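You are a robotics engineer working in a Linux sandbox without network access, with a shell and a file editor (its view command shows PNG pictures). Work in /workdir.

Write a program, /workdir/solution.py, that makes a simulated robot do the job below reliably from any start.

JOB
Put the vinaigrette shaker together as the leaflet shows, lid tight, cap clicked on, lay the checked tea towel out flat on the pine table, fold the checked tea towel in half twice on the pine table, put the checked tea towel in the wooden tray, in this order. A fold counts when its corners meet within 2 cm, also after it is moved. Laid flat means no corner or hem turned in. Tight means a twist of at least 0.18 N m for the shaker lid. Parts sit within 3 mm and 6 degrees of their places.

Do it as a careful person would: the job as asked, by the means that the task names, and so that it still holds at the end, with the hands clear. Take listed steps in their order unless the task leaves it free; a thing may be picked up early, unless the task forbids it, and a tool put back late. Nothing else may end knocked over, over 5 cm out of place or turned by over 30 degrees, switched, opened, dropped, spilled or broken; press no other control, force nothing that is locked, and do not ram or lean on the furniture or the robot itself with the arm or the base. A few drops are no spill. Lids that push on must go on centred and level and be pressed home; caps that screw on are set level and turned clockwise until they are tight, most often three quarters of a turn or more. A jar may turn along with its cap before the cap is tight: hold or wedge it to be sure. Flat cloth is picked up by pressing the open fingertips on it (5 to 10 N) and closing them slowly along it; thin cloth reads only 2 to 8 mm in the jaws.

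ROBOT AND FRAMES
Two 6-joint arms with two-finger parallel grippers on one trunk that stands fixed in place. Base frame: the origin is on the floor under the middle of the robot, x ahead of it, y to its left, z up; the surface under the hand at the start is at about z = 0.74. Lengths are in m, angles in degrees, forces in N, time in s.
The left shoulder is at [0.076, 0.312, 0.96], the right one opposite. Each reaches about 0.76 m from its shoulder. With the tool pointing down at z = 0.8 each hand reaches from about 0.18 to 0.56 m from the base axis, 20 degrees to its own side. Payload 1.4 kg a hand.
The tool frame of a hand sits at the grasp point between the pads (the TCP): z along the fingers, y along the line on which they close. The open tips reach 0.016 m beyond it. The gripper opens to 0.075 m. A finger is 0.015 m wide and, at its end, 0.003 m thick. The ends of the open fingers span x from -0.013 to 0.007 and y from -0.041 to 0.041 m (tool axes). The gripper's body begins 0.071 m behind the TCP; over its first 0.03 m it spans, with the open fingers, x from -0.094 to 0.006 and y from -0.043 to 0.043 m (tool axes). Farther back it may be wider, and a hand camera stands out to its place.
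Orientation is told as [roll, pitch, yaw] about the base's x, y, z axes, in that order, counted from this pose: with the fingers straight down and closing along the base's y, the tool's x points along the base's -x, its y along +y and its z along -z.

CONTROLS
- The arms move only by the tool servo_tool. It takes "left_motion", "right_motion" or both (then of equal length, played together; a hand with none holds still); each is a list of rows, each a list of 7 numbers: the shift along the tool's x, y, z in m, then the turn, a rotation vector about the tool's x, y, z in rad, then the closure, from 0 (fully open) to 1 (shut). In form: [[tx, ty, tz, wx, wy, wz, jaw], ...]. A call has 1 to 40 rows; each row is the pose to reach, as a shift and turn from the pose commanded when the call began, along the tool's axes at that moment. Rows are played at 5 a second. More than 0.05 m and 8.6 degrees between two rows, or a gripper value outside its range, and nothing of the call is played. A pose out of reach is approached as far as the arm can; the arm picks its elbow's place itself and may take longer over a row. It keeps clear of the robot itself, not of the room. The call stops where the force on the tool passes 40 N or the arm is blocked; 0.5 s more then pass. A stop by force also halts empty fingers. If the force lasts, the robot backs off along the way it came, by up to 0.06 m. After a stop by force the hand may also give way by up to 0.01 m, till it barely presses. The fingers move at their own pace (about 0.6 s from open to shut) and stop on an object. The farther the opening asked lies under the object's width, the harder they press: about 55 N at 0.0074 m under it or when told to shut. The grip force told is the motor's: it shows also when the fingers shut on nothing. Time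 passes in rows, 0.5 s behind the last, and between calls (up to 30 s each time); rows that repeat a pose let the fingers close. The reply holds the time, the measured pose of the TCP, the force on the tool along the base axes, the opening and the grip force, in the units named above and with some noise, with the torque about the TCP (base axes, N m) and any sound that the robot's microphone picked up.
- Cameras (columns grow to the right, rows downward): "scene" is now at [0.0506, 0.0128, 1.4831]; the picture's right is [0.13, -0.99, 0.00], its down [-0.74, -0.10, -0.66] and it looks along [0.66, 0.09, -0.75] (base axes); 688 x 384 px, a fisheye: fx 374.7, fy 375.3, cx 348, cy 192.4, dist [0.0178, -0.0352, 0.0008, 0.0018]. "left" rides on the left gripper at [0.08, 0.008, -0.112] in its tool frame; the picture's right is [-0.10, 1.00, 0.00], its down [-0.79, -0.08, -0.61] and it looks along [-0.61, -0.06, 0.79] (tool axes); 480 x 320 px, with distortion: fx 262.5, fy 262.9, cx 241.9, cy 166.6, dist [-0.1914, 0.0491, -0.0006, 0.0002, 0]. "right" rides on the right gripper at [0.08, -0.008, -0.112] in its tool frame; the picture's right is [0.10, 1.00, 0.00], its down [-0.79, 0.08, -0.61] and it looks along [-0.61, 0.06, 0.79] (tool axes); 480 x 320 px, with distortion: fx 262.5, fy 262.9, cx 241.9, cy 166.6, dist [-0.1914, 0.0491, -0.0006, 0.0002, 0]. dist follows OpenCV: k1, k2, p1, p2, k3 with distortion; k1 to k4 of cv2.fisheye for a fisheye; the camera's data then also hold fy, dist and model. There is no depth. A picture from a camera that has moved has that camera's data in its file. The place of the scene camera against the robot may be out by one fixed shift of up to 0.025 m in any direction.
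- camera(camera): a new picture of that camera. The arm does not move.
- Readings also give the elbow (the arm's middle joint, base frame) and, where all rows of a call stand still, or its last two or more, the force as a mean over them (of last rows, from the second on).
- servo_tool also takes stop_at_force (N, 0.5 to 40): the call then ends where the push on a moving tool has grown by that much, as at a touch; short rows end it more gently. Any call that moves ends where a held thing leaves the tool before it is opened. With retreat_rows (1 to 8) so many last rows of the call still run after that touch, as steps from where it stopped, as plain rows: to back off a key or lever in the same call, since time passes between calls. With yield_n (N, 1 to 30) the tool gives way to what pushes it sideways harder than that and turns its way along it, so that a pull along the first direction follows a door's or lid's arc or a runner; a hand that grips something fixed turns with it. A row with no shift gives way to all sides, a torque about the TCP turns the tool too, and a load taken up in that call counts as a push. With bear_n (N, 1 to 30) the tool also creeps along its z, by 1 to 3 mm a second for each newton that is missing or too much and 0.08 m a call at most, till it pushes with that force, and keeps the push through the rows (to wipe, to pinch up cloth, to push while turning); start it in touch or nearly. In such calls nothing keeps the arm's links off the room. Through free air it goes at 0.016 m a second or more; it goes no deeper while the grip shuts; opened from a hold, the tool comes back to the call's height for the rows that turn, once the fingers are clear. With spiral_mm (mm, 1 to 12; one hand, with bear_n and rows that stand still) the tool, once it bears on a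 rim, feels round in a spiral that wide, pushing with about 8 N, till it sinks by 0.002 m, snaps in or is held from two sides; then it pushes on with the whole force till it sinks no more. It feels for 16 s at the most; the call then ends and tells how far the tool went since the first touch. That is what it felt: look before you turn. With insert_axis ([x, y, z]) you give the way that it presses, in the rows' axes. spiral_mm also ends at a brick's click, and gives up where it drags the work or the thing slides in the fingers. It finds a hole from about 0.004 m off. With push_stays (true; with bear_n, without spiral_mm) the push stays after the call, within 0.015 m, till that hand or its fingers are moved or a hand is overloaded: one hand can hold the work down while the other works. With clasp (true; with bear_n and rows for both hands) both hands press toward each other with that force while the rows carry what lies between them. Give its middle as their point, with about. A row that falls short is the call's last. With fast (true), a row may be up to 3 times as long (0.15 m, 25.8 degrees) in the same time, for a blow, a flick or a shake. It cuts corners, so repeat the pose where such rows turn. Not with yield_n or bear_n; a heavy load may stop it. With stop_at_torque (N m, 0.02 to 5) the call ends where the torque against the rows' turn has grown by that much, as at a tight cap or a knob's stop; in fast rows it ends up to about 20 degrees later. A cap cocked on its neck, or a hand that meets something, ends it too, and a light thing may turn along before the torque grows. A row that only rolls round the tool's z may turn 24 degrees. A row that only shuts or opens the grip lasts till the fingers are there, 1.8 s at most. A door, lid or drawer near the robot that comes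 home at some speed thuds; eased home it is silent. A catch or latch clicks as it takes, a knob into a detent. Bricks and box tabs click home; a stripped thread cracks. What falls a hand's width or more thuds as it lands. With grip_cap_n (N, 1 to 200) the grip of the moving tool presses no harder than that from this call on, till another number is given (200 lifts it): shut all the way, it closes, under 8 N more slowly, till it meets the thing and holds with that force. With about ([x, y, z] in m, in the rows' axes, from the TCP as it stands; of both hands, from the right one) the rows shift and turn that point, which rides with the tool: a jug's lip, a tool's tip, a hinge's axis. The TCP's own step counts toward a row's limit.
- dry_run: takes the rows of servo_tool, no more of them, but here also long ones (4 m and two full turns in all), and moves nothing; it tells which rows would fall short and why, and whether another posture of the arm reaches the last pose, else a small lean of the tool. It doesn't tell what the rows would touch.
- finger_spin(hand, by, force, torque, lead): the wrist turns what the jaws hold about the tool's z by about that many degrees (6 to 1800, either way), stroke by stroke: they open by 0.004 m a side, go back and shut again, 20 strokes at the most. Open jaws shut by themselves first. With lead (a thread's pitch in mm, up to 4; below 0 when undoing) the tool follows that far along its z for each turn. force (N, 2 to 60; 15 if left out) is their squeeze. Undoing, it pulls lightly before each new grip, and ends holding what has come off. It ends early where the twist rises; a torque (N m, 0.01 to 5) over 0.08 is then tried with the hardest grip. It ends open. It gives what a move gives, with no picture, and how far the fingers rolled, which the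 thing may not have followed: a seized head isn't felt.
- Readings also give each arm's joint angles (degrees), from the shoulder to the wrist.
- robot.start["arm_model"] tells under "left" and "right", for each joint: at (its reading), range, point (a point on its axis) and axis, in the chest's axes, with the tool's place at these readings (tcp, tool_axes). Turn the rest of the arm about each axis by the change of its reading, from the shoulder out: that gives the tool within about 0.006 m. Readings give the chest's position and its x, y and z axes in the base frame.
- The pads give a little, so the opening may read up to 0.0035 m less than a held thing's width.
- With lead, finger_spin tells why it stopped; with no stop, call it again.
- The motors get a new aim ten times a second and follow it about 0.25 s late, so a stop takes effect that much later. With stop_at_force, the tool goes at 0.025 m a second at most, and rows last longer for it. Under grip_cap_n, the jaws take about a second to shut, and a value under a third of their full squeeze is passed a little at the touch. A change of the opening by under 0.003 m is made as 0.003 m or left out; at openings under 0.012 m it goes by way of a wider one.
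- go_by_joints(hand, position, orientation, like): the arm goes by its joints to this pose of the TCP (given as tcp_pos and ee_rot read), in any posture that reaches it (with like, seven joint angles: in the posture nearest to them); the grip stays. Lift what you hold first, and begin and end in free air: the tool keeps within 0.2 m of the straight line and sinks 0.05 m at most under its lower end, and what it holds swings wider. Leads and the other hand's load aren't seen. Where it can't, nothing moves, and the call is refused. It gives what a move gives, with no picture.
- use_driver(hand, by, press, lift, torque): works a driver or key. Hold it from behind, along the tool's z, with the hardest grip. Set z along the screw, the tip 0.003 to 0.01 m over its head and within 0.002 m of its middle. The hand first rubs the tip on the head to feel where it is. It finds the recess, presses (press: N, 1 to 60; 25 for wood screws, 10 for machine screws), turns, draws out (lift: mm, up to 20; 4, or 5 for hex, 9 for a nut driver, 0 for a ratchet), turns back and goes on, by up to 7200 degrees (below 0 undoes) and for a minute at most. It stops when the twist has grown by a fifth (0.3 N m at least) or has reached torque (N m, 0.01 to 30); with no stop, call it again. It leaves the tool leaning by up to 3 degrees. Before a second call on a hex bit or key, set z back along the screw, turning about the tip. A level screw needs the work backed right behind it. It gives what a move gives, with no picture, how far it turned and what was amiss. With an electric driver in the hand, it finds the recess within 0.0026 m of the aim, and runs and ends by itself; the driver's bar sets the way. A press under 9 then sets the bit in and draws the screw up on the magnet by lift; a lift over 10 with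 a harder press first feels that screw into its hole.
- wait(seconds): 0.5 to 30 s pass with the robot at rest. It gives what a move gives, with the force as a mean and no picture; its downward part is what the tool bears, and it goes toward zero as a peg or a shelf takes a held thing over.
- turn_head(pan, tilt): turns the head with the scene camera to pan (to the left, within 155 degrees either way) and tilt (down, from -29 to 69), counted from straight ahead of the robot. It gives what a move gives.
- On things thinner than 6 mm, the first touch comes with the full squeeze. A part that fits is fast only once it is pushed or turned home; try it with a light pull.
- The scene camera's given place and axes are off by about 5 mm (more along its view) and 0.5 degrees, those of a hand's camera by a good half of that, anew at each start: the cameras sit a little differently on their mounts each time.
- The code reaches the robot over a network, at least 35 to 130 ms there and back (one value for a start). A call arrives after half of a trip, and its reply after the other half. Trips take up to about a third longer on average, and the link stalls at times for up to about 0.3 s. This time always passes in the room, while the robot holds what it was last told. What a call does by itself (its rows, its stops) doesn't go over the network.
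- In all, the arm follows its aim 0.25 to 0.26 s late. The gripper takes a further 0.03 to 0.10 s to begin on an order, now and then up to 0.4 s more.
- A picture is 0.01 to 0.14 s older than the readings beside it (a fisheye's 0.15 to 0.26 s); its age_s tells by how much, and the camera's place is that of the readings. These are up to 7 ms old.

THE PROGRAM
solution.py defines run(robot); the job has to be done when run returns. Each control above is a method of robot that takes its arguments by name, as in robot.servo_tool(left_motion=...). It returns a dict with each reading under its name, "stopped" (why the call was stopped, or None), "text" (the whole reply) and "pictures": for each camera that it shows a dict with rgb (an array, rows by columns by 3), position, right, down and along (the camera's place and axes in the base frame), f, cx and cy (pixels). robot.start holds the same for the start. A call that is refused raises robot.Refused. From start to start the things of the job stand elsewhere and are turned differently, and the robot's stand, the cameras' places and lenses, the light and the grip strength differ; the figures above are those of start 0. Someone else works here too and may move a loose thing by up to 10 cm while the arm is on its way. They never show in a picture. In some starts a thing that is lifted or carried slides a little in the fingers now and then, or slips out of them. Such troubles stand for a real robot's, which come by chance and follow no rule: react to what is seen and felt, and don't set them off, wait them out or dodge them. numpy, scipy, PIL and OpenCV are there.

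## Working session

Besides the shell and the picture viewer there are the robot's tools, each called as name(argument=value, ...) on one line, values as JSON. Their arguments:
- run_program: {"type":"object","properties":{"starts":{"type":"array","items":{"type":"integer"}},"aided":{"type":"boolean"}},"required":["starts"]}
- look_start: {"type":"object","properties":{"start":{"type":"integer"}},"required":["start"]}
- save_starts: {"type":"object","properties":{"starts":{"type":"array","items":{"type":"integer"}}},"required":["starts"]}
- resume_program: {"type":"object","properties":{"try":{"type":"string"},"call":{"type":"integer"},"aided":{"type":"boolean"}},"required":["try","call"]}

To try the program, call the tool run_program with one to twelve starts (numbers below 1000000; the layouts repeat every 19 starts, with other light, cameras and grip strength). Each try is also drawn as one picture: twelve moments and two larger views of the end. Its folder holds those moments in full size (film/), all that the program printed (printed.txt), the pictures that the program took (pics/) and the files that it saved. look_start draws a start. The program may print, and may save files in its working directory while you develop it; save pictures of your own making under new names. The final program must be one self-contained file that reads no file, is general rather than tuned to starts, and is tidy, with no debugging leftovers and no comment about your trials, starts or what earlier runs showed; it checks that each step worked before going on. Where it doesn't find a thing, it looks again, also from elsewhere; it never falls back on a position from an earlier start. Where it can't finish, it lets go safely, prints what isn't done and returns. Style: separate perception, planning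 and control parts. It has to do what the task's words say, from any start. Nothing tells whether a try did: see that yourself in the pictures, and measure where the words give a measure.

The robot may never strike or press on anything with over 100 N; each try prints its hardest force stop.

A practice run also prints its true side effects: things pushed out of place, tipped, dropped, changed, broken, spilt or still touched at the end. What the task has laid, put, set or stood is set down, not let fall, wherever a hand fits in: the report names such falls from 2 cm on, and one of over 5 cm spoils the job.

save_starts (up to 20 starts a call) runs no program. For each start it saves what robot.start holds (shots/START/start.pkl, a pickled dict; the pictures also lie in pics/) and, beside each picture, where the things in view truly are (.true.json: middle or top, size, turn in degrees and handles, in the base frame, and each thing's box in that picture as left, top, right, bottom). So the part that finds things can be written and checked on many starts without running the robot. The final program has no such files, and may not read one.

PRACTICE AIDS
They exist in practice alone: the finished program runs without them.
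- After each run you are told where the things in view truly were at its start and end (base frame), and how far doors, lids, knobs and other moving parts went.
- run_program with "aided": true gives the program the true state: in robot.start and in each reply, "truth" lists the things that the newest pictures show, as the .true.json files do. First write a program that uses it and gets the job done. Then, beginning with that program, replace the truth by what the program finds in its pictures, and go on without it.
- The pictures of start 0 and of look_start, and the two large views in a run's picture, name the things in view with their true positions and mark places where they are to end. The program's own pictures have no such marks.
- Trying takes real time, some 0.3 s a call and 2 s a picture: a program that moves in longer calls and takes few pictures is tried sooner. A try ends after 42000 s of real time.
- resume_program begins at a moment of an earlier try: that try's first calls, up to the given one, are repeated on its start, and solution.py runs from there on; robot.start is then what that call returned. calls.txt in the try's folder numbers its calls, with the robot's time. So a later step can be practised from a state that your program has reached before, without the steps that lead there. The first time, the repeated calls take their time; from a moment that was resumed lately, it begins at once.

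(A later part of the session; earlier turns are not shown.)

```bash
cd /workdir/dev; cat src/26_cloth.py src/32_cloth_planning.py src/60_towel.py
```

```text
CLOTH = Grid((0.15, 0.72), (-0.76, 0.5), 0.002)
CLOTH_LEVEL = TABLE + 0.002
CHECK = 0.04


@dataclass
class Corner:
    """A corner of the cloth's outline: its tip, its bisector and the angle between its sides."""
    tip: np.ndarray
    inward: np.ndarray
    angle: float = 90


def contour_of(mask, grid):
    """The outline of a mask, anticlockwise, with a point every millimetre."""
    contours, _ = cv2.findContours(mask.astype(np.uint8), cv2.RETR_EXTERNAL, cv2.CHAIN_APPROX_NONE)
    if not contours or cv2.contourArea(max(contours, key=len)) * grid.cell ** 2 < 4e-4:
        return np.zeros((0, 2))
    points = ndimage.gaussian_filter1d(grid.place(max(contours, key=len)[:, 0, ::-1]), 1.2, axis=0, mode="wrap")
    points = np.vstack([points, points[:1]])
    marks = np.r_[0, np.cumsum(norm(np.diff(points, axis=0)))]
    points = np.array([np.interp(np.arange(0, marks[-1], 0.001), marks, column) for column in points.T]).T
    return points if cross2(points, np.roll(points, -1, 0)).sum() > 0 else points[::-1]


def line_through(points):
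    """A point on the line that fits the points best, and its direction from first to last."""
    way = np.linalg.svd(points - points.mean(0), full_matrices=False)[2][0]
    return points.mean(0), way * np.sign(way @ (points[-1] - points[0]))


def corners_of(contour, reach=35, bluntest=135):
    """The jutting corners of a contour, judged by `reach` millimetres of each side."""
    if len(contour) < 3 * reach:
        return []
    back, ahead = (unit(np.roll(contour, shift, 0) - contour) for shift in (reach, -reach))
    angles = np.degrees(np.arctan2(cross2(ahead, back), (ahead * back).sum(1))) % 360
    corners = []
    for index in np.flatnonzero((angles == ndimage.minimum_filter1d(angles, reach + 1, mode="wrap")) & (angles < bluntest)):
        (a, u), (b, v) = (line_through(contour.take(index + way * np.arange(6, reach + 1), 0, mode="wrap"))
                          for way in (1, -1))
        tip = a + u * cross2(b - a, v) / max(cross2(u, v), 1e-6)
        if norm(tip - contour[index]) > 0.008:
            tip, u, v = contour[index], ahead[index], back[index]
        corners.append(Corner(vec(tip, TABLE), vec(unit(u + v), 0), angle_between(u, v)))
    return corners


def checks_in(red, mask, grid):
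    """The middles of the red squares in which the towel's stripes cross."""
    red = ndimage.gaussian_filter(red, 0.0028 / grid.cell)
    peaks = np.argwhere((red == ndimage.maximum_filter(red, round(0.016 / grid.cell) | 1)) & mask & (red > 0.2))
    peaks = peaks[((peaks > 0) & (peaks < np.array(red.shape) - 1)).all(1)]
    if not len(peaks):
        return np.zeros((0, 2))
    peaks = peaks[red[tuple(peaks.T)] > 0.62 * np.percentile(red[tuple(peaks.T)], 80)]
    middle = red[tuple(peaks.T)]
    sides = np.array([[red[tuple((peaks + way * step).T)] for step in np.eye(2, dtype=int)] for way in (-1, 1)])
    return grid.place(peaks + ((sides[1] - sides[0]) / np.maximum(4 * middle - 2 * sides.sum(0), 1e-6)).T)


class Weave:
    """A run of checks that belong to one unbroken piece of the cloth, grown from one of them.

    `weft` holds their places on the cloth itself and `points` those on the table.
    """

    def __init__(self, checks, seed, yaw, slack=0.007):
        self.weft, self.points = np.zeros((0, 2)), np.zeros((0, 2))
        if not len(checks):
            return
        tree, self.axes = cKDTree(checks), np.array([heading(yaw)[:2], heading(yaw + 90)[:2]])
        taken = {(0, 0): tree.query(seed[:2])[1]}
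        while len(taken) > len(self.points):
            self.weft, self.points = CHECK * np.array(list(taken)), checks[list(taken.values())]
            for cell in sorted({(i + a, j + b) for i, j in taken for a, b in ((1, 0), (-1, 0), (0, 1), (0, -1))} - set(taken)):
                miss, index = tree.query(self.place(CHECK * vec(cell)))
                if miss < slack and index not in taken.values():
                    taken[cell] = index

    def _near(self, spot):
        """The affine map from the cloth to the table that holds about a spot on the cloth."""
        offsets = self.weft - spot
        weights = 1 / (1 + (norm(offsets) / 0.05) ** 4)
        design = np.c_[offsets, np.ones(len(offsets))]
        stiff = np.diag([1, 1, 0]) * 2e-4 * weights.max()
        return np.linalg.solve(design.T * weights @ design + stiff,
                               design.T * weights @ self.points + stiff[:, :2] @ self.axes)

    def place(self, spot):
        """Where a spot of the cloth lies on the table."""
        return self._near(spot)[2]

    def spot(self, place):
        """Which spot of the cloth lies at a place on the table."""
        spot = self.weft[np.argmin(norm(self.points - place[:2]))]
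        for _ in range(2):
            local = self._near(spot)
            spot = spot + np.linalg.solve(local[:2].T, place[:2] - local[2])
        return spot


class Cloth:
    """The towel as one view shows it, taken to lie on the table."""

    def __init__(self, view, layout, grid=CLOTH):
        colours = Colours(view)
        self.grid, self.mask = grid, layout.towel(view, grid)
        self.contour = contour_of(self.mask, grid)
        self.area = self.mask.sum() * grid.cell ** 2
        self.checks = checks_in(view.from_above(colours.red, grid, CLOTH_LEVEL), self.mask, grid)
        shown = view.from_above((~colours.dark).astype(np.float32), grid) > 0.9
        shown[[0, -1]] = shown[:, [0, -1]] = False
        shown = grown(shown, -round(0.01 / grid.cell))
        self.corners = [corner for corner in corners_of(self.contour)
                        if ndimage.map_coordinates(shown, grid.cells(corner.tip)[:, None], order=0)[0]]

    def corner_near(self, guess, within):
        """The corner that is most like an expected one, or None."""
        return best((norm(corner.tip - guess.tip) + angle_between(corner.inward, guess.inward) / 3000, corner)
                    for corner in self.corners
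                    if norm(corner.tip - guess.tip) < within and angle_between(corner.inward, guess.inward) < 60)

    def tip_toward(self, way, near=None, within=1.0):
        """The part of the outline that juts out farthest this way, or None."""
        points = self.contour if near is None else self.contour[norm(self.contour - near[:2]) < within]
        if not len(points):
            return None
        tip = vec(points[np.argmax(points @ way[:2])], TABLE)
        cells = self.grid.points(TABLE)[self.mask]
        return Corner(tip, unit(cells[norm(cells - tip) < 0.035].mean(0) - tip))

    def weave_at(self, corner, slack=0.007):
        """The checks that run on from a corner, along its sides."""
        return Weave(self.checks, corner.tip + 0.035 * corner.inward, bearing(corner.inward) - 45, slack)


def weave_yaw(checks, about):
    """The bearing of the stripes that run nearest to the bearing `about`."""
    pairs = cKDTree(checks).query_pairs(1.15 * CHECK, output_type="ndarray")
    steps = (checks[pairs[:, 1]] - checks[pairs[:, 0]]) @ (1, 1j)
    return about + wrap(np.angle((steps ** 4).sum(), deg=True) / 4 - about, 90)


class Sheet:
    """Cloth that lies as a rectangle, open or folded, measured on the weave of its top layer."""

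    def __init__(self, cloth, yaw):
        if len(cloth.checks) < 9:
            raise Trouble("the towel's checks do not show")
        self.cloth, self.yaw = cloth, weave_yaw(cloth.checks, yaw)
        self.weave = Weave(cloth.checks, cloth.checks.mean(0), self.yaw)
        rim = np.array([self.weave.spot(point) for point in cloth.contour[::3]])
        low, high = np.percentile(rim, (4, 96), axis=0)
        shares = (2 * rim - low - high) / (high - low)
        low, high = np.array([[np.median(rim[side * shares[:, axis] >= abs(shares).max(1), axis]) for axis in (0, 1)]
                              for side in (-1, 1)])
        self.middle, self.size = (low + high) / 2, high - low
        self.rim = rim - self.middle

    def at(self, along, across):
        """Where the spot lies that is so far from the middle, along the stripes of `yaw` and to their left."""
        return vec(self.weave.place(self.middle + (along, across)), TABLE)

    def seen_again(self, point, cloth):
        """Where a point of the sheet lies in a closer view of the cloth, or None if that view differs."""
        near = self.weave.points[norm(self.weave.points - point[:2]) < 0.075]
        if min(len(near), len(cloth.checks)) < 3:
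            return None
        shifts = cloth.checks[cKDTree(cloth.checks).query(near)[1]] - near
        alike = shifts[norm(shifts - np.median(shifts, axis=0)) < 0.004]
        return point + vec(alike.mean(0), 0) if len(alike) >= 3 else None


def patch(point, reach=0.1):
    return Grid((point[0] - reach, point[0] + reach), (point[1] - reach, point[1] + reach), 0.001)


TIPS = vec(-0.001, 0, 0.016)
USUAL_TOWEL = (0.34, 0.48)


def plan_spread(layout, size=USUAL_TOWEL):
    """Where the towel is to lie, with a long hem toward the robot: off the tray, and off the board if it can be."""
    options, paper = [], cKDTree(WORKTOP.points(0)[layout.leaflet][:, :2])
    tray, board = (slab.outline(0.02)[0] for slab in (layout.tray, layout.board))
    for y, yaw in itertools.product(np.arange(-0.25, 0.1, 0.005), range(-8, 9, 2)):
        near = 0.217 + size[1] / 2 * abs(heading(yaw)[1])
        spread = Slab(vec(near + size[0] / 2, y), yaw, size)
        wants = (3 * (0.03 - spread.distance(tray).min()), 0.025 - spread.distance(board).min(),
                 2 * (0.08 - paper.query(spread.outline(0.03)[0])[0].min()))
        options.append((np.square(np.maximum(wants, 0)).sum() + (yaw / 300) ** 2 + (y / 30) ** 2, spread))
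    return best(options)


def room_beyond(layout, spread):
    """How far from the middle of its place, away from the robot, the towel may hang without touching the leaflet."""
    paper = (WORKTOP.points(0)[layout.leaflet][:, :2] - spread.centre) @ spread.axes.T
    ahead = paper[abs(paper[:, 1]) < spread.size[1] / 2 + 0.02, 0]
    return min(ahead.min(initial=1.0) - 0.015, 0.615 - spread.centre[0])


def tips_at(point, axes):
    """The tool's pose in which the fingertips stand on a point."""
    return Pose(point - axes @ TIPS + UP * 0.007 * abs(axes[2, 0]), axes)


def yaw_of(pose):
    """The yaw that a tool would have if it were swung to point down."""
    return bearing(-(rotation_between(pose.R[:, 2], -UP) @ pose.R[:, 0]))


def holding(arm, point, yaw, lean=0.0):
    """A pose with the fingertips at a point, or as near to it as the arm gets. Far out, the hand leans more."""
    out = arm.outward(point)
    axes = tool_axes(out + np.clip(wrap(yaw - out), -105, 105), max(lean, np.interp(point[0], (0.45, 0.55), (0, 20))), out)
    for shift, tilt in itertools.product(sorted(np.arange(-0.05, 0.051, 0.01), key=abs), range(0, 41, 8)):
        tips, tilted = point + heading(out) * shift, rotation((0, tilt, 0)) @ axes
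        pose = leant_into_reach(arm, Pose(tips - tilted @ TIPS, tilted), about=tips)
        if pose and body_gap(arm, arm.joints_for(pose)) > 0.004 and platform_gap(pose.to_base(BODY_POINTS)) > 0.008:
            return pose
    raise Trouble(f"the {arm.name} arm does not reach {np.round(point, 2)}")


def swinging(start, end, share):
    """A pose between two others, such that the fingertips go straight."""
    axes = start.toward(end, share).R
    return Pose(start.to_base(TIPS) * (1 - share) + end.to_base(TIPS) * share - axes @ TIPS, axes)


def plan_carry(arms, tracks, least_lean=0):
    """The poses along {arm: [(point, yaw)]}, with the hands leant apart as far as the arms need."""
    @functools.cache
    def route(arm, lean):
        return [holding(arm, point, yaw, lean) for point, yaw in tracks[arm]]

    options = []
    for leans in sorted(itertools.product(range(least_lean, 46, 15), repeat=len(tracks)), key=sum):
        with contextlib.suppress(Trouble):
            routes = {arm: route(arm, lean) for arm, lean in zip(tracks, leans)}
            gap = min(arm_gap(arms, dict(zip(routes, poses))) for poses in zip(*routes.values()))
            options.append((-min(gap, 0.025), routes))
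            if gap > 0.025:
                break
    if not options:
        raise Trouble("the towel cannot be carried that way")
    trace("carry", leans, gap)  #DBG
    return {arm: [swinging(arm.target, poses[0], share) for share in (0.25, 0.5, 0.75)] + poses
            for arm, poses in best(options).items()}


def plan_pinch(arms, arm, point, yaws, room, gap):
    """A pose with both fingertips level on a point, at one of the yaws, a list of (cost, yaw); or None."""
    options, point = [], at_height(point, TABLE + BOARD_HEIGHT * (room.layout.board.distance(point) < gap / 3))
    for (cost, yaw), pitch in itertools.product(yaws, (0, 8, -8, 16, -16, 24, -24, 32, -32, 40, -40)):
        pose = tips_at(point, tool_axes(yaw, pitch))
        cost += abs(pitch) / 16 + awkwardness(arm, pose, room, gap)
        if cost < math.inf:
            spare = min(arm_gap(arms, {arm: each}) for each in (pose, pose.raised(0.04)))
            options.append((cost + 8 * max(1 - spare / 0.04, 0) if spare > 0.005 else math.inf, pose))
    return best(options)


def astride(corner, facing=None):
    """The yaws at which the fingers stand on either side of a corner; by choice with the camera
    over the cloth if `facing` is true, and on the other side if it is false."""
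    inward = bearing(corner.inward)
    return [(abs(turn) / 12 + 6 * (facing is not None and facing != (side == 180)), inward + side + turn)
            for side in (0, 180) for turn in (0, 15, -15, 30, -30, 45, -45)]


def laying(length):
    """The (distance, z) stations of a hand that lays hanging cloth of this length down without slack."""
    shares = ((0, 1.1), (0.07, 0.9), (0.27, 0.8), (0.54, 0.63), (0.82, 0.38), (0.97, 0.17))
    return [(ahead * length, TABLE + height * length) for ahead, height in shares]


def arch(start, end):
    """The way of a corner that is turned over like a page: half a circle."""
    middle, radius = (start + end) / 2, norm(end - start) / 2
    return [middle + (start - middle) * heading(angle)[0] + UP * 0.93 * radius * heading(angle)[1]
            for angle in range(30, 181, 15)]


INSET, PINCH_GAP = 0.018, 0.05


def fingertips(arm):
    return arm.pose.to_base(TIPS)


class ClothHandler:
    """Pinches, moves and lets go of cloth."""

    def __init__(self, rig, layout, parts):
        self.rig, self.layout = rig, layout
        self.room = Room(layout, parts, heap=False)
        self.grips, self.sag = {}, {arm: 0.0 for arm in rig.arms}

    def survey(self):
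        return Cloth(self.rig.look(), self.layout)

    def plan(self, arm, point, yaws, gap=PINCH_GAP):
        pose = plan_pinch(self.rig.arms, arm, point, yaws, self.room, gap)
        if pose is None:
            raise Trouble(f"the {arm.name} hand cannot get at the towel")
        return pose

    def pose_at(self, arm, corner, facing, inset=INSET):
        return self.plan(arm, corner.tip + corner.inward * inset, astride(corner, facing))

    def close_look(self, arm, corner, facing):
        """The cloth about a corner, seen from just over it."""
        pose = self.pose_at(arm, corner, facing)
        self.rig.travel(arm, overhead(arm, pose, pose.p[2] + 0.06), hold=3, gap=WIDEST, grip_cap_n=200)
        return Cloth(self.rig.look(arm), self.layout, patch(corner.tip))

    def find_corner(self, arm, corner, facing):
        seen = self.close_look(arm, corner, facing).corner_near(corner, 0.045)
        trace("corner", arm.name, corner.tip, seen and ((seen.tip - corner.tip) * 1000, seen.angle, angle_between(seen.inward, corner.inward)), towel_truth(seen or corner))  #DBG
        if seen is None:
            raise Trouble("a corner of the towel is not where it was")
        return seen

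    def pinch_corner(self, arm, corner, facing, inset=INSET):
        pose = self.pose_at(arm, corner, facing, inset)
        if norm((pose.p - arm.target.p)[:2]) > 0.06:
            self.rig.travel(arm, overhead(arm, pose, pose.p[2] + 0.06), hold=0, gap=PINCH_GAP, grip_cap_n=200)
        self.pinch(arm, pose, bearing(corner.inward))

    def press_on(self, arm, pose, gap, force, within=0.0025):
        """Sets the open fingertips down at a pose. Returns that pose at the height where they came to rest."""
        rig, push = self.rig, 0.0
        rig.straight({arm: pose.raised(0.02)}, pace=0.015, gap=gap)
        rig.settle({arm: pose.raised(0.02)}, within=within)
        rig.straight({arm: pose.raised(0.004)}, pace=0.006, free=False)
        for _ in range(6):
            if arm.force[2] > force:
                break
            push += np.clip(force + 1.5 - arm.force[2], 0, 4)
            rig.follow({arm: [pose.raised(0.004)]}, least=2, push={arm: -UP * push})
        trace("pressed", (arm.pose.p - pose.p) * 1000, arm.force[2], push)  #DBG
        self.sag[arm] = arm.pose.p[2] - pose.p[2]
        return pose.raised(self.sag[arm])

    def pinch(self, arm, pose, inward, gap=PINCH_GAP, within=0.0025):
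        """Gathers the cloth between the fingertips. Its turning is counted from the bearing `inward`."""
        pose = self.press_on(arm, pose, gap, 7, within)
        for _ in range(2):
            with contextlib.suppress(Dropped):
                self.rig.grip([arm], 0, rows=8, hold=3)
                break
        self.rig.straight({arm: pose.raised(0.015)}, pace=0.01)
        trace("pinched", arm.opening, round(yaw_of(arm.pose)), towel_held(arm))  #DBG
        self.grips[arm] = wrap(yaw_of(pose) - inward)
        self.check_grips()

    def check_grips(self):
        for arm in list(self.grips):
            if arm.opening < 0.0004:
                del self.grips[arm]
                raise Dropped(f"the {arm.name} hand has no hold on the towel")

    def carry(self, ways, pace=0.025, lean=0, **options):
        """Takes the fingertips together along {arm: [(point, inward)]}, leaning as they must.

        `inward` is the bearing at which the cloth is to leave the fingers; None keeps it.
        """
        tracks = {}
        counts = np.max([np.ceil(norm(np.diff([arm.target.to_base(TIPS)] + [point for point, _ in way], axis=0)) / 0.04)
                         for arm, way in ways.items()], axis=0).astype(int)
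        for arm, way in ways.items():
            here, yaw, tracks[arm] = arm.target.to_base(TIPS), yaw_of(arm.target), []
            for (point, inward), count in zip(way, np.maximum(counts, 1)):
                out = arm.outward(point)
                turn = 0 if inward is None else wrap(inward + self.grips[arm] - out) - wrap(yaw - out)
                tracks[arm] += [(here + (point - here) * share, yaw + turn * share) for share in np.arange(1, count + 1) / count]
                here, yaw = point, yaw + turn
        self.rig.follow(plan_carry(self.rig.arms, tracks, lean), pace=pace, **options)
        self.check_grips()

    def release(self, *arms, gap=0.04):
        for arm in arms:
            self.grips.pop(arm, None)
        self.rig.grip(arms, gap, rows=5, hold=3)
        self.rig.straight({arm: overhead(arm, arm.target, arm.target.p[2] + 0.05) for arm in arms}, pace=0.012, hold=0)

    def withdraw(self, *arms):
        arms = arms or self.rig.arms
        self.rig.straight({arm: overhead(arm, arm.target.shifted(vec(0, 0.05 * arm.side, 0))) for arm in arms}, hold=0)
        park(self.rig, *arms)

    def low(self, point):
        """The place just over whatever lies about a point."""
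        heights = ndimage.maximum_filter(self.layout.heights * ~self.layout.leaflet, 19)
        return at_height(point, TABLE + 0.012 + self.layout.at(point[None], heights)[0])


class TowelJob(ClothHandler):
    """Opens the towel out, folds it and puts it away."""

    def __init__(self, rig, layout, parts):
        super().__init__(rig, layout, parts)
        self.spread = plan_spread(layout)

    def abreast(self, stations, span, inward=90, **options):
        """Takes both hands, `span` apart, through (along, z) stations over the towel's place."""
        self.carry({arm: [(self.spread.at(along, arm.side * span / 2, z), self.spread.yaw - arm.side * inward)
                          for along, z in stations] for arm in self.rig.arms}, **options)

    def stretch(self, station, span, widest, inward=90):
        """Moves the hands apart till the cloth holds them back. Returns its length between them."""
        self.abreast([station], span, inward)
        while span < widest:
            span += 0.014
            self.abreast([station], span, inward, free=False)
            apart = norm(fingertips(self.rig.left) - fingertips(self.rig.right))
            asked = norm(self.rig.left.target.to_base(TIPS) - self.rig.right.target.to_base(TIPS))
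            trace("stretch", asked, apart, self.rig.right.force[1] - self.rig.left.force[1])  #DBG
            if asked - apart > 0.008:
                break
        trace("stretched", apart, towel_truth(self.rig.look() and None))  #DBG
        return apart

    def take_ends(self):
        """Hangs the towel from one hand and trails its lowest corner over the table for the other."""
        left, right = self.rig.arms
        far, aside = heading(0), heading(90)
        self.pinch_corner(right, replace(self.survey().tip_toward(far), inward=-far), True, inset=0.025)
        start, y = right.target.p, min(self.spread.centre[1] + 0.17, 0.07)
        self.carry({right: [(vec(start[0] - 0.04, start[1], 0.9), None), (vec(0.42, y - 0.04, 1.1), 200),
                            (vec(0.4, y, 1.38), 210)]}, hold=6)
        self.carry({right: [(vec(0.4, y - 0.1, 1.31), 180), (vec(0.4, y - 0.3, 1.17), 140),
                            (vec(0.4, y - 0.52, 1.0), 110)]})
        tip = self.survey().tip_toward(aside)
        tip = self.close_look(left, tip, False).tip_toward(aside, tip.tip, 0.05) or tip
        trace("trailed", tip, towel_truth(tip))  #DBG
        self.pinch_corner(left, tip, False, inset=0.022)

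    def lay_doubled(self, shortest):
        """Lays the towel, held at the ends of a diagonal, so that the other two corners point at the robot.

        Returns the view of it, and those corners by the hand that each is nearer to.
        """
        self.carry({arm: [(at_height(arm.target.p, max(arm.target.p[2], 0.9)), None)] for arm in self.rig.arms}, hold=0)
        self.abreast([(-0.04, 1.09)], shortest - 0.04, hold=0)
        span = self.stretch((-0.1, 1.09), shortest, 0.63) - 0.012
        self.abreast([(-0.14, 1.05), (-0.02, 0.95), (0.14, 0.82)], span)
        cloth = self.survey()
        flaps = {arm: cloth.corner_near(Corner(self.spread.at(-0.1, arm.side * 0.085), heading(self.spread.yaw)), 0.1)
                 for arm in self.rig.arms}
        trace("flaps", [c and (c.tip, round(c.angle), len(cloth.weave_at(c, 0.005).points), towel_truth(c)) for c in flaps.values()], towel_truth())  #DBG
        if None in flaps.values() or flaps[self.rig.left] is flaps[self.rig.right]:
            raise Trouble("the towel's corners do not show")
        top = max(flaps, key=lambda arm: len(cloth.weave_at(flaps[arm], 0.005).points))
        return flaps, top

    def put_down(self, *arms):
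        self.carry({arm: [(self.low(arm.target.to_base(TIPS)), None)] for arm in arms}, pace=0.015)
        self.release(*arms)

    def take_flaps(self, flaps, top):
        """Lets go of the doubled towel and takes it by its two flaps, the upper one first."""
        self.put_down(*self.rig.arms)
        self.withdraw(self.rig.other(top))
        self.pinch_corner(top, self.find_corner(top, flaps[top], False), False)
        self.carry({top: [(top.target.p + vec(0.04, 0.14 * top.side, 0.05), -30 * top.side)]})
        under = self.rig.other(top)
        self.pinch_corner(under, self.find_corner(under, flaps[under], False), False)

    def take_hem(self, flaps, top):
        """Changes one hand over to the upper flap, so that a long hem runs between the hands."""
        self.put_down(top)
        self.pinch_corner(top, self.find_corner(top, flaps[top], False), False)
        self.carry({top: [(top.target.p + vec(0.03, 0, 0.12), None)]}, hold=0)

    def lay_from_hem(self):
        """Hangs the towel by the hem that is held and draws it out over the table, toward the robot."""
        span = self.stretch((0.07, 1.13), 0.41, 0.53, 45) - 0.004
        self.spread = plan_spread(self.layout, (0.72 * span, span + 0.01))
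        far, near, drop = room_beyond(self.layout, self.spread), 0.012 - self.spread.size[0] / 2, self.spread.size[0]
        way = laying(drop)
        self.abreast([(far, way[0][1])], span, 45, hold=5)
        self.abreast([(max(far - ahead, near), z) for ahead, z in way[1:]] + [(near, TABLE + 0.012)], span, 45)
        self.release(*self.rig.arms)
        self.withdraw()
```

```bash
cd /workdir/dev; cat src/30_planning.py src/23_layout.py; cat x14.py; cat dbg.py
```

```text
# ======================================================================================
# Planning
# ======================================================================================

WIDEST = 0.075
OVERHEAD = 0.935
PLATFORM_FRONT, PLATFORM_TOP = 0.137, 0.89


def box_points(x, y, z):
    """Points all over the faces of a box, given its three ranges."""
    points = np.stack(np.meshgrid(*(np.linspace(*span, int((span[1] - span[0]) / 0.012) + 2) for span in (x, y, z))), -1)
    inner = np.zeros(points.shape[:3], bool)
    inner[1:-1, 1:-1, 1:-1] = True
    return points[~inner]


BODY_POINTS = np.vstack([box_points((-0.095, 0.012), (-0.08, 0.08), (-0.16, -0.066)),
                         box_points((0.02, 0.095), (-0.022, 0.022), (-0.14, -0.097))])


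def gripper_points(gap):
    """Points on the gripper, in the tool frame. Each finger is a wedge that widens backward."""
    fingers = []
    for z in np.arange(0.016, -0.066, -0.008):
        back = np.interp(z, (-0.065, -0.022, 0, 0.016), (-0.09, -0.04, -0.02, -0.009))
        for x in np.linspace(back, 0.006, int(-back / 0.009) + 2):
            fingers += [(x, side * (gap / 2 + out), z) for side in (-1, 1) for out in (0, 0.003 + 0.28 * (0.016 - z))]
    return np.vstack([fingers, BODY_POINTS])


def platform_gap(points):
    return np.maximum(points[:, 0] - PLATFORM_FRONT, points[:, 2] - PLATFORM_TOP).min()


class Room:
    """What a gripper has to keep clear of."""

    def __init__(self, layout, parts, heap=True):
        heights = layout.heights * (layout.heights > BOARD_HEIGHT)
        if heap:
            depth = WORKTOP.cell * ndimage.distance_transform_edt(layout.heap)
            heights = np.maximum(heights, np.minimum(2 * depth, 0.075))
        self.layout = layout
        points = np.vstack([WORKTOP.points(TABLE + heights)[heights > 0]] + [part.surface() for part in parts])
        self.tree, self.plan = cKDTree(points), cKDTree(points[:, :2])

    def distance(self, points):
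        """How far the nearest of the points is from anything but the table, up to 3 cm."""
        return min(self.tree.query(points, distance_upper_bound=0.03)[0].min(), platform_gap(points), 0.03)

    def clearance(self, pose, gap):
        """The same for a gripper. Its fingertips may come near the table, the rest of it not."""
        local = gripper_points(gap)
        points = pose.to_base(local)
        over = points[:, 2] - TABLE - BOARD_HEIGHT * (self.layout.board.distance(points) < 0)
        return min(self.distance(points), (over + 0.008 * (local[:, 2] > -0.01)).min())

    def elbow_room(self, places):
        """The level distance of places from the nearest thing."""
        return self.plan.query(np.asarray(places)[..., :2])[0]


def body_gap(arm, q):
    """How much room the arm has before the robot keeps it from its own platform and trunk."""
    x, y, z = arm.chain.balls(q).T
    beyond = np.array([[x - 0.181, z - 0.854], [x, abs(y) - 0.2]])
    return (np.linalg.norm(np.maximum(beyond, 0), axis=1) - Chain.RADII).min()


def arm_gap(arms, poses):
    """The room between the two arms at {arm: Pose}; an arm that is not named stays where it is."""
    postures = {arm: arm.joints_for(poses[arm]) if arm in poses else arm.goal for arm in arms}
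    balls = [arm.chain.balls(q) for arm, q in postures.items()]
    hands = [arm.chain.forward(q).to_base(BODY_POINTS[::3]) for arm, q in postures.items()]
    return min((norm(balls[0][:, None] - balls[1]) - Chain.RADII[:, None] - Chain.RADII).min(),
               cKDTree(hands[0]).query(hands[1], distance_upper_bound=0.1)[0].min())


def leant_into_reach(arm, pose, margin=5, about=None):
    """The pose, leant about its TCP or another point no more than it takes for the arm to reach it; or None."""
    side = np.cross(heading(arm.outward(pose.p)), UP)
    for lean in sorted(range(-39, 121, 3), key=abs):
        leant = pose.turned(rotation(side * lean), pose.p if about is None else about)
        if arm.margin(leant) > margin:
            return leant
    return None


def reaching(arm, point, yaw=None, lean=0.0):
    """A pose at a point, as near to this yaw and outward lean as the arm can do."""
    out = arm.outward(point)
    yaw = out if yaw is None else out + np.clip(wrap(yaw - out), -100, 100)
    pose = leant_into_reach(arm, Pose(vec(point), tool_axes(yaw, lean, out)))
    if pose is None:
        raise Trouble(f"the {arm.name} arm does not reach {np.round(point, 2)}")
    return pose


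def overhead(arm, pose, height=OVERHEAD):
    """The pose, raised to a height at which the hand passes over everything."""
    raised = Pose(at_height(pose.p, max(pose.p[2], height)), pose.R)
    return leant_into_reach(arm, raised) or reaching(arm, raised.p)


def parking(arm):
    return Pose(vec(0.2, 0.5 * arm.side, 1.0), tool_axes(40 * arm.side, 10))


def board_viewpoints(arm, board):
    """Poses, high over the parts, from which a hand's camera sees the board in varied ways."""
    x, y = board.centre
    if arm.side > 0:
        places = [(0.24, y + 0.02, 0.94, 0), (x - 0.02, y + 0.09, 0.94, -80), (0.44, y - 0.02, 0.95, -110),
                  (x - 0.02, y - 0.09, 0.94, 75), (0.26, y - 0.17, 0.97, 40), (0.40, y - 0.2, 0.96, 70)]
    else:
        places = [(0.23, y - 0.17, 0.96, 25), (0.26, y - 0.24, 0.94, 65), (0.36, y - 0.20, 0.95, 95),
                  (0.42, y - 0.27, 0.93, 125), (0.34, y - 0.36, 0.98, 90)]
    return [reaching(arm, vec(point), yaw) for *point, yaw in places]


def tray_viewpoints(arm, tray):
    x, y = tray.centre
    places = [(x + 0.02, y - 0.02, 0.95, 40), (x + 0.09, y, 0.96, -10), (x, y - 0.03, 0.95, -95)]
    return [reaching(arm, vec(point), yaw) for *point, yaw in places]


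def search_viewpoints(arm, board, wide):
    """Poses from which the camera covers where the parts may be; `wide` gives other ones."""
    y = board.centre[1]
    if wide:
        places = [(0.3, y + 0.16, 1.0, 30), (0.48, y + 0.1, 0.97, -60), (0.5, y - 0.1, 0.97, 0),
                  (0.42, y - 0.27, 0.97, -30), (0.27, y - 0.25, 0.97, -100), (0.27, y - 0.05, 0.97, 60)]
    else:
        places = [(0.3, y + 0.05, 0.97, -60), (0.47, y, 0.96, -20), (0.45, y - 0.17, 0.96, -40), (0.3, y - 0.17, 0.97, 30)]
    return [reaching(arm, vec(point), yaw) for *point, yaw in places]


def close_viewpoints(arm, part, room):
    """Two poses from which the camera sees a part from close by and from different sides."""
    point = vec(np.clip(part.middle[0], 0.26, 0.5), part.middle[1], max(part.surface()[:, 2].max() + 0.07, 0.86))
    poses = []
    for turn in (-45, 45):
        choices = [reaching(arm, point + UP * rise, arm.outward(point) + turn) for rise in (0, 0.04, 0.08)]
        poses.append(next((pose for pose in choices if room.clearance(pose, WIDEST) > 0.025), choices[-1]))
    return poses


@dataclass
class Grasp:
    """How a kind of part is taken: the TCP's height over its foot, and the squeeze."""
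    height: float
    force: float


GRASPS = {BOTTLE: Grasp(0.105, 35), STRAINER: Grasp(0.0245, 20), LID: Grasp(0.02, 45), CAP: Grasp(0.02, 40),
          SHAKER: Grasp(LID_SEAT + 0.02, 45)}


def gap_for(kind):
    return min(2 * kind.radius + 0.022, WIDEST)


def awkwardness(arm, pose, room, gap, rise=0.04):
    """The cost of a pose that is come at from above; infinite where it can't be used."""
    poses = (pose, pose.raised(rise))
    margin = min(arm.margin(each) for each in poses)
    clearance = min(room.clearance(each, gap) for each in poses) if margin > 3 else 0
    if clearance < 0.005:
        return math.inf
    q = arm.joints_for(pose)
    spare = body_gap(arm, q)
    if spare < -0.004:
        return math.inf
    return 3 * max(1 - margin / 15, 0) + 4 * max(1 - clearance / 0.02, 0) + 6 * max(1 - spare / 0.03, 0) + abs(q[5]) / 120


def best(options):
    """The choice of the cheapest (cost, choice), or None if none can be used."""
    cost, choice = min(options, key=lambda option: option[0], default=(math.inf, None))
    return choice if cost < math.inf else None


def spun(pose, angle):
    return Pose(pose.p, pose.R @ rotation(UP * angle))


def plan_grasp(arm, part, room):
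    """The tool's pose for taking a part that stands or leans, or None."""
    options, gap = [], gap_for(part.kind)
    for lean, spin in itertools.product((0, -10, 10, -20, 20, 30), range(0, 360, 15)):
        tips = Pose(UP * (GRASPS[part.kind].height - 0.01), tool_axes(0, lean))
        pose = spun(part.pose, spin).then(tips.backed(0.01))
        options.append((awkwardness(arm, pose, room, gap) + abs(lean) / 8 + 8 * abs(pose.R[2, 1]), pose))
    return best(options)


def plan_placing(arm, grip, goal, room, roll=None):
    """The tool's pose that puts a part, held at `grip` in the tool frame, in the place of `goal`.

    The part is round, so the tool may be anywhere about its axis: by choice at this wrist roll.
    """
    options = []
    for spin in range(0, 360, 5):
        pose = spun(goal.pose, spin).then(grip.inverse())
        cost = awkwardness(arm, pose, room, gap_for(goal.kind))
        if roll is not None and cost < math.inf:
            cost += abs(arm.joints_for(pose)[5] - roll) / 8
        options.append((cost, pose))
    return best(options)


def free_places(arm, room, radius, clear):
    """Level places, in easy reach, for a foot of this radius, with their costs: `clear` off all else is best."""
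    layout = room.layout
    points = Grid((0.27, 0.52), (-0.15, 0.55), 0.01).points(TABLE).reshape(-1, 3)
    edge, space = layout.board.distance(points), room.elbow_room(points)
    points[edge < 0, 2] += BOARD_HEIGHT
    reach = norm((points - arm.chain.base)[:, :2])
    usable = (abs(edge) > radius + 0.012) & (space > radius + 0.025) & (reach < 0.42) & (reach > 0.26)
    usable &= layout.at(points, grown(layout.bare, -22)) > 0
    costs = 40 * np.maximum(clear - space, 0) + 8 * abs(reach - 0.34)
    return points[usable], costs[usable]


def plan_site(arm, room, bottle):
    """Where to stand the bottle for the work: on the pine by choice, where its rim shows best."""
    points, costs = free_places(arm, room, BOTTLE.radius, 0.11)
    left_of_board = points[:, 1] > room.layout.board.centre[1]
    costs = costs + 0.7 * (points[:, 2] > TABLE) + 0.7 * left_of_board + 2 * norm((points - bottle.middle)[:, :2])
    return best(zip(costs, points))


def plan_stand(arm, room):
    """Where the shaker is to end: beyond the board from where the towel will lie."""
    points, costs = free_places(arm, room, BOTTLE.radius, 0.11)
    return best(zip(costs + 20 * abs(room.layout.board.centre[1] + 0.13 - points[:, 1]), points))


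def standing(kind, foot):
    return Part(kind, Pose(vec(foot), np.eye(3)))


def lying_grasps(bottle, pitches, height):
    """Tool poses across a lying bottle; at a positive pitch the fingers point toward its foot."""
    for pitch, side in itertools.product(pitches, (0, 180)):
        way = bearing(-bottle.axis)
        yield pitch, Pose(bottle.at(height), tool_axes(way + side, pitch, way))


def plan_raising(arm, bottle, site, room):
    """A grasp on the lying bottle with which it can be stood on the site, or None."""
    options = []
    for pitch, pose in lying_grasps(bottle, range(30, 61, 10), 0.07):
        cost = awkwardness(arm, pose, room, WIDEST)
        if cost < math.inf and plan_placing(arm, pose.inverse().then(bottle.pose), standing(BOTTLE, site), room):
            options.append((cost + abs(pitch - 50) / 20, pose))
    return best(options)


def plan_relaying(arm, bottle, site, room):
    """A grasp on the lying bottle, and the tool's pose that lays it where it can be raised."""
    grasps = sorted(((awkwardness(arm, pose, room, WIDEST) + abs(pitch) / 25, pose)
                     for pitch, pose in lying_grasps(bottle, range(-40, 41, 10), 0.06)), key=lambda option: option[0])
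    points, costs = free_places(arm, room, 0.045, 0.1)
    for (cost, grasp), point in itertools.product(grasps[:3], points[np.argsort(costs)][:60:6]):
        for turn in (90, -90, 120, -120, 150, -150, 180) if cost < math.inf else ():
            turned = rotation(UP * (arm.outward(point) + turn - bearing(bottle.axis)))
            shift = point + UP * BOTTLE.radius - bottle.middle
            pose, laid = (each.turned(turned, bottle.middle).shifted(shift) for each in (grasp, bottle.pose))
            laid = Part(BOTTLE, laid)
            level = len({room.layout.board.distance(laid.at(height)) < 0.005 for height in (0, 0.06, 0.12)}) == 1
            if (level and room.distance(laid.surface()) > 0.015 and awkwardness(arm, pose, room, WIDEST) < 4
                    and plan_raising(arm, laid, site, room)):
                return grasp, pose
    return None


STROKE, THREAD_PITCH = 105, 0.004
MEETING = vec(0.36, 0.22, 0.99)


def screwing_grasp(arm, point):
    """The pose at a point from which the wrist has its whole stroke to turn clockwise."""
    return reaching(arm, point, arm.outward(point) + STROKE)


def screwing(arm, centre, angle):
    """The poses that turn what the tool holds clockwise about an upright, as far as the arm can."""
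    poses = []
    for turned in np.linspace(0, angle, math.ceil(abs(angle) / 5) + 1)[1:]:
        pose = arm.target.turned(rotation(-UP * turned), centre).raised(-THREAD_PITCH * max(turned, 0) / 360)
        if arm.margin(pose) < 3:
            break
        poses.append(pose)
    return poses


def bottle_hold(arm, shaker):
    """The level pose in which this arm holds the bottle that hangs from its lid."""
    point = shaker.at(0.025)
    return Pose(point, tool_axes(arm.outward(point), 90))


def largest_piece(mask, weight=None):
    labels, count = ndimage.label(mask)
    if not count:
        return mask
    return labels == 1 + np.argmax(ndimage.sum(mask if weight is None else weight, labels, range(1, count + 1)))


def convex_hull(mask):
    hull = np.zeros(mask.shape, np.uint8)
    if mask.any():
        cv2.fillConvexPoly(hull, cv2.convexHull(cv2.findNonZero(mask.astype(np.uint8))), 1)
    return hull > 0


def towel_mask(view, grid, white_ground, board=None, z=TABLE + 0.002):
    """The cells that the towel covers.

    Over `white_ground` only its red tells it from the rest; over the cells of the `board`, its warmer white too.
    """
    colours, reach = Colours(view), round(0.016 / grid.cell)
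    lit = view.from_above((colours.brightness > 0.2).astype(np.float32), grid, z) > 0.9
    cloth, red, blue = (view.from_above(cue, grid, z) for cue in (colours.cloth, colours.red, colours.blue))
    checks = lit & (cloth > 0.55) & (red > 0.075)
    body = grown(grown(checks, reach), -reach)
    body = largest_piece(grown(grown(body, -1), 1))
    if board is not None and (board & lit & ~grown(body, reach)).sum() > 50 and body.any():
        levels = np.median(blue[board & lit & ~grown(body, reach)]), np.percentile(blue[body], 90)
        white_ground = white_ground & ~(board & (blue < np.mean(levels)) & (levels[0] > levels[1] + 0.07))
    mask = body | lit & (cloth > 0.55) & (red > -0.06) & grown(body, 2 * reach) & ~white_ground
    return ndimage.binary_fill_holes(largest_piece(grown(grown(mask, -2), 2) | body, body))


class Layout:
    """What stays put on the table, as maps on the WORKTOP grid."""

    def __init__(self, view, board, tray):
        self.board, self.tray = board, tray
        colours, points = Colours(view), WORKTOP.points(TABLE)
        cloth = view.from_above(colours.cloth, WORKTOP)
        lit = view.from_above(colours.brightness, WORKTOP) > 0.35
        pine = grown(grown(lit & (cloth < 0.45), -3), 3)
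        rows = pine[(points[:, 0, 0] > 0.2) & (points[:, 0, 0] < 0.6)].mean(0) > 0.15
        self.table = convex_hull(np.tile(rows, (len(points), 1)))
        on_board = board.distance(points) < 0.008
        towel = towel_mask(view, WORKTOP, on_board | (points[..., 0] > 0.6))
        paper = grown(grown(lit & (cloth > 0.7) & self.table & (points[..., 0] > 0.56) & ~grown(towel, 1), -9), 9)
        self.leaflet = convex_hull(largest_piece(paper)) if paper.sum() > 300 else points[..., 0] > 0.62
        self.leaflet = convex_hull(self.leaflet | np.roll(self.leaflet, 2, 0) & (points[..., 0] > 0.6))
        self.heap = towel_mask(view, WORKTOP, np.ones(WORKTOP.shape, bool))
        self.bare = self.table & ~self.leaflet & (tray.distance(points) > 0)
        self.bare[[0, -1]] = self.bare[:, [0, -1]] = False
        self.heights = np.maximum.reduce([
            BOARD_HEIGHT * (board.distance(points) < 0),
            TRAY_HEIGHT * (abs(tray.distance(points) + 0.003) < 0.008),
            np.minimum(3.2 * WORKTOP.cell * ndimage.distance_transform_edt(self.leaflet) + 0.03, 0.27) * self.leaflet])

    @staticmethod
    def at(points, image):
        """The values of a WORKTOP map under these points."""
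        cells = np.moveaxis(WORKTOP.cells(points), -1, 0)
        return ndimage.map_coordinates(image.astype(np.float32), cells, order=0, mode="nearest")

    def towel(self, view, grid):
        points = grid.points(0)
        edge = self.board.distance(points)
        white = (edge < 0.005) | (self.at(points, grown(self.leaflet, 1) | ~self.table) > 0)
        return towel_mask(view, grid, white, edge < -0.004)
def shaker_first(robot):
    rig=Rig(robot); layout,views=calibrate(rig); job=ShakerJob(rig,layout,views)
    checkpoint('cal',rig,(layout,job.parts))
    for k,(name,step) in enumerate(job.steps()):
        for tries in range(3):
            try: step(); break
            except Trouble as t:
                trace('TROUBLE',name,t,level=0); job.free_hands()
        else: break
    park(rig); rig.look(); trace(truths()); checkpoint('done',rig,(layout,job.parts))
    return rig,layout,job.parts
def gaps():
    c=np.array(TRUTH['checked tea towel']['own_corners']); return 'sides',(norm(c-np.roll(c,-1,0))*1000).round(0),'diag',(norm(c[:2]-c[2:])*1000).round(0)
def box(job):
    cloth=job.survey(); (cx,cy),(w,h),a=cv2.minAreaRect(cloth.contour.astype(np.float32))
    if w<h: w,h,a=h,w,a+90
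    return Slab(vec(cx,cy),wrap(a-90,180)+90,(w,h))
def across(job,arm,point,yaw,inward,gap):
    for s in (0,0.006,0.012,0.018,0.024,0.03):
        pose=plan_pinch(arm,point+heading(inward)*s,[(0,yaw),(0,yaw+180)],job.room,gap)
        if pose: break
    trace('across',s); job.pinch(arm,pose,inward,gap)
def fold1(job):
    rig=job.rig; S=job.spread; cloth=job.survey(); trace('laid',towel_truth(),*gaps(),level=0); near={}; far={}
    for arm in rig.arms:
        for d,u in ((near,-1),(far,1)):
            g=Corner(S.at(u*S.size[0]/2,arm.side*S.size[1]/2),heading(S.yaw-arm.side*(90+45*u)))
            c=cloth.corner_near(g,0.07) or cloth.tip_toward(-g.inward); c.inward=g.inward
            d[arm]=c
    for arm in rig.arms:
        for d,facing in ((near,False),(far,True)):
            try: d[arm]=replace(job.find_corner(arm,d[arm],facing),inward=d[arm].inward)
            except Trouble as t: trace(t)
        job.pinch_corner(arm,far[arm],True)
    checkpoint('far',rig,(job.layout,job.parts,S,near,far,list(job.grips.values())))
    job.carry({arm:[(p,None) for p in arch(at_height(far[arm].tip+INSET*far[arm].inward,TABLE+0.015),at_height(near[arm].tip+INSET*near[arm].inward,TABLE+0.015))] for arm in rig.arms},pace=0.02)
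    rig.look(); trace(towel_truth(),[fingertips(a)-near[a].tip for a in rig.arms])
    job.release(*rig.arms); job.withdraw()
def fold2(job,variant):
    R=job.rig.right; B=box(job); trace('fold1',towel_truth(),*gaps(),B,level=0); checkpoint('fold1',job.rig,(job.layout,job.parts,job.spread)); l=B.size[0]/2
    if variant==0:
        across(job,R,B.at(-l+0.008,0),B.yaw-90,B.yaw,0.05)
        job.carry({R:[(p,None) for p in arch(B.at(-l+0.012,0,TABLE+0.02),B.at(l-0.012,0,TABLE+0.02))]},pace=0.02)
    else:
        across(job,R,B.at(0,0),B.yaw-90,B.yaw,0.06); way=laying(l)
        job.carry({R:[(B.at(0,0,way[0][1]+0.02),None),(B.at(0.17,0,way[0][1]+0.02),None)]},pace=0.018,hold=5); job.rig.look(); trace('hang',towel_truth())
        job.carry({R:[(B.at(0.17-d*1.2,0,z),None) for d,z in way[1:]]+[(B.at(-0.16,0,TABLE+0.012),None)]},pace=0.02)
    job.rig.look(); trace(towel_truth()); job.release(R); job.withdraw(R)
def stow(job,variant,end):
    """end: +1 the left end, -1 the right one"""
    R=job.rig.right; B=box(job); trace('fold2',towel_truth(),*gaps(),B,level=0); checkpoint('fold2',job.rig,(job.layout,job.parts,job.spread)); l=B.size[0]; T=job.layout.tray
    across(job,R,B.at(end*(l/2-0.01),0),B.yaw-90,B.yaw+90+90*end,0.055); way=laying(l)
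    d=1 if variant==0 else -1; stop=d*(l/2-0.012); start=-d*(0.135 if variant==0 else 0.2); top=way[0][1]+0.04; inward=T.yaw+90+90*d
    job.carry({R:[(B.at(end*l*0.1,0,TABLE+l*0.8),None),(B.at(-end*l*0.2,0,top),None),(T.at(start,0,top),inward)]},pace=0.018,hold=5); job.rig.look(); trace('hang',towel_truth())
    s=abs(stop-start)/l/1.04
    job.carry({R:[(T.at(start+d*a*s,0,z+0.008),None) for a,z in way[1:]]+[(T.at(stop,0,TABLE+0.018),None)]},pace=0.018)
    job.rig.look(); trace(towel_truth()); job.release(R,gap=0.035); job.withdraw(R); job.survey(); trace('stowed',towel_truth(),*gaps(),level=0)
def body(robot):
    rig,layout,parts=shaker_first(robot); job=TowelJob(rig,layout,parts.values()); job.parts=parts; L,R=rig.arms
    for tries in range(3):
        try:
            job.take_ends(); job.take_flaps(*job.lay_doubled(0.46)); job.take_hem(*job.lay_doubled(0.52)); job.lay_from_hem(); break
        except Trouble as t:
            trace('TROUBLE',t,level=0)
            if job.grips: job.put_down(*job.grips)
            job.withdraw()
    checkpoint('laid',rig,(layout,parts,job.spread))
    k=int(np.asarray(robot.start['pictures']['scene']['rgb']).sum())%4; trace('variant',k,level=0)
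    fold1(job); fold2(job,min(k,1))
    stow(job,*[(1,-1),(1,-1),(0,-1),(0,1)][k])

import pickle, time, zlib, base64, traceback
np.set_printoptions(precision=3, suppress=True, linewidth=200)
LOG = {'calls': [], 'views': [], 'lines': [], 'states': {}, 'data': []}
TRUTH = {}
CALL0 = [0]
def ncall(): return CALL0[0] + len(LOG['calls'])
def trace(*a, level=1):
    s = f'[{ncall()}] ' + ' '.join(f'{x:.4g}' if isinstance(x, (float, np.floating)) else str(x).replace('np.float64', '') for x in a)
    LOG['lines'].append(s)
    if level == 0: print(s)
    if level == 2 and a[0] != 'settle': LOG['lines'].pop()
def trace_view(v): v.call = ncall(); v.truth = dict(TRUTH); LOG['views'].append(v)
def keep(name, *a): LOG['data'].append((ncall(), name, a))
KNOWN = {h + x for h in ('left', 'right') for x in ['_tcp_pos', '_ee_rot', '_force', '_torque', '_opening', '_grip_force', '_joint angles', '_elbow', '_mean force', " joints allow a turn about the tool's z of"]} | {'time', 'chest position', 'chest axes', 'head pan, tilt'}
class Spy:
    def __init__(s, robot):
        s.robot = robot; s.start = robot.start; s.Refused = robot.Refused; s.note(robot.start); s.t0 = time.time()
    def note(s, r):
        for t in r.get('truth') or []: TRUTH[t['name']] = t
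    def __getattr__(s, name):
        def f(**a):
            r = getattr(s.robot, name)(**a); s.note(r)
            LOG['calls'].append((name, a, {k: v for k, v in r.items() if k != 'pictures'}))
            extra = [l for l in r['text'].split('\n') if l.split(':')[0] not in KNOWN and not l.startswith('stops so far')]
            if extra and name != 'camera': trace('   >', ' | '.join(extra)[:300])
            return r
        return f
def plain(o):
    if isinstance(o, Kind): return ("@kind", o.name)
    if isinstance(o, (Pose, View, Slab, Arm, Chain)) or hasattr(o, '__dataclass_fields__') or type(o).__name__ in ('Scene', 'World', 'Layout'):
        return ('@', type(o).__name__, {k: plain(v) for k, v in o.__dict__.items()})
    if isinstance(o, dict): return {plain(k) if isinstance(k, Kind) else k: plain(v) for k, v in o.items()}
    if isinstance(o, list): return [plain(v) for v in o]
    if isinstance(o, tuple): return tuple(plain(v) for v in o)
    return o
def unplain(o):
    if isinstance(o, tuple) and len(o) == 2 and isinstance(o[0], str) and o[0] == "@kind": return KINDS[o[1]]
    if isinstance(o, tuple) and len(o) == 3 and isinstance(o[0], str) and o[0] == '@':
        x = object.__new__(globals()[o[1]]); x.__dict__.update({k: unplain(v) for k, v in o[2].items()}); return x
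    if isinstance(o, dict): return {unplain(k): unplain(v) for k, v in o.items()}
    if isinstance(o, list): return [unplain(v) for v in o]
    if isinstance(o, tuple): return tuple(unplain(v) for v in o)
    return o
def checkpoint(name, rig, extra=None):
    LOG['states'][name] = (ncall(), pickle.dumps(plain((rig.arms, rig.scene_error, extra)))); trace('checkpoint', name)
def restore(robot, blob):
    n, s = pickle.loads(zlib.decompress(base64.b64decode(blob))); CALL0[0] = n
    rig = object.__new__(Rig); rig.robot = robot; rig.sounds = []
    rig.arms, rig.scene_error, extra = unplain(pickle.loads(s)); rig.left, rig.right = rig.arms; RIG[0] = rig
    return rig, extra
def save_log(robot):
    open('trace.txt', 'w').write('\n'.join(LOG['lines']) + '\n')
    pickle.dump(plain(LOG), open('log.pkl', 'wb')); print('real', round(time.time() - robot.t0), 'calls', ncall())
def debug_run(robot, body):
    robot = Spy(robot)
    try: body(robot)
    except Exception: trace(traceback.format_exc()[-350:], level=0)
    finally: save_log(robot)
def load_log(name): return unplain(pickle.load(open(f'/workdir/runs/{name}/log.pkl', 'rb')))

TNAMES = {'shaker': 'shaker lid', 'bottle with the strainer': 'strainer insert', 'bottle': 'vinaigrette shaker', 'strainer': 'strainer insert', 'lid': 'shaker lid', 'cap': 'spout cap'}
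def verdict(part):
    t = TRUTH.get(TNAMES[part.kind.name])
    return '' if not t else f"err {(((part.at(0.122) if part.kind is SHAKER else part.at(0.119) if part.kind is OPEN_SHAKER else part.middle) - t['centre']) * 1000).round(1)} t{part.tilt:.0f}/{t['tilt']}"
def truths(*names):
    return ' '.join(f"{n}{TRUTH[TNAMES[n]]['centre']}t{TRUTH[TNAMES[n]]['tilt']}y{TRUTH[TNAMES[n]]['yaw']:.0f}" for n in names or list(TNAMES)[2:] if TNAMES[n] in TRUTH)
KINDS = {k.name: k for k in (BOTTLE, STRAINER, LID, CAP, SHAKER, OPEN_SHAKER)}
def towel_truth(corner=None):
    t = TRUTH.get('checked tea towel')
    if not t: return ''
    c = np.array(t['own_corners'])
    if corner is None: return f"open {t['lies_open']} top {t['top_z']} " + ' '.join(str(x) for x in c)
    k = norm((c - corner.tip)[:, :2]).argmin()
    return f'c{k} err {((corner.tip - c[k]) * 1000).round(0)}'
def towel_held(arm):
    RIG[0].look(arm); t = TRUTH.get('checked tea towel')
    if not t: return ''
    d = np.array(t['own_corners']) - arm.pose.to_base(TIPS); k = norm(d).argmin()
    return f'holds c{k} at {(d[k] * 1000).round(0)}'
RIG = [None]
```

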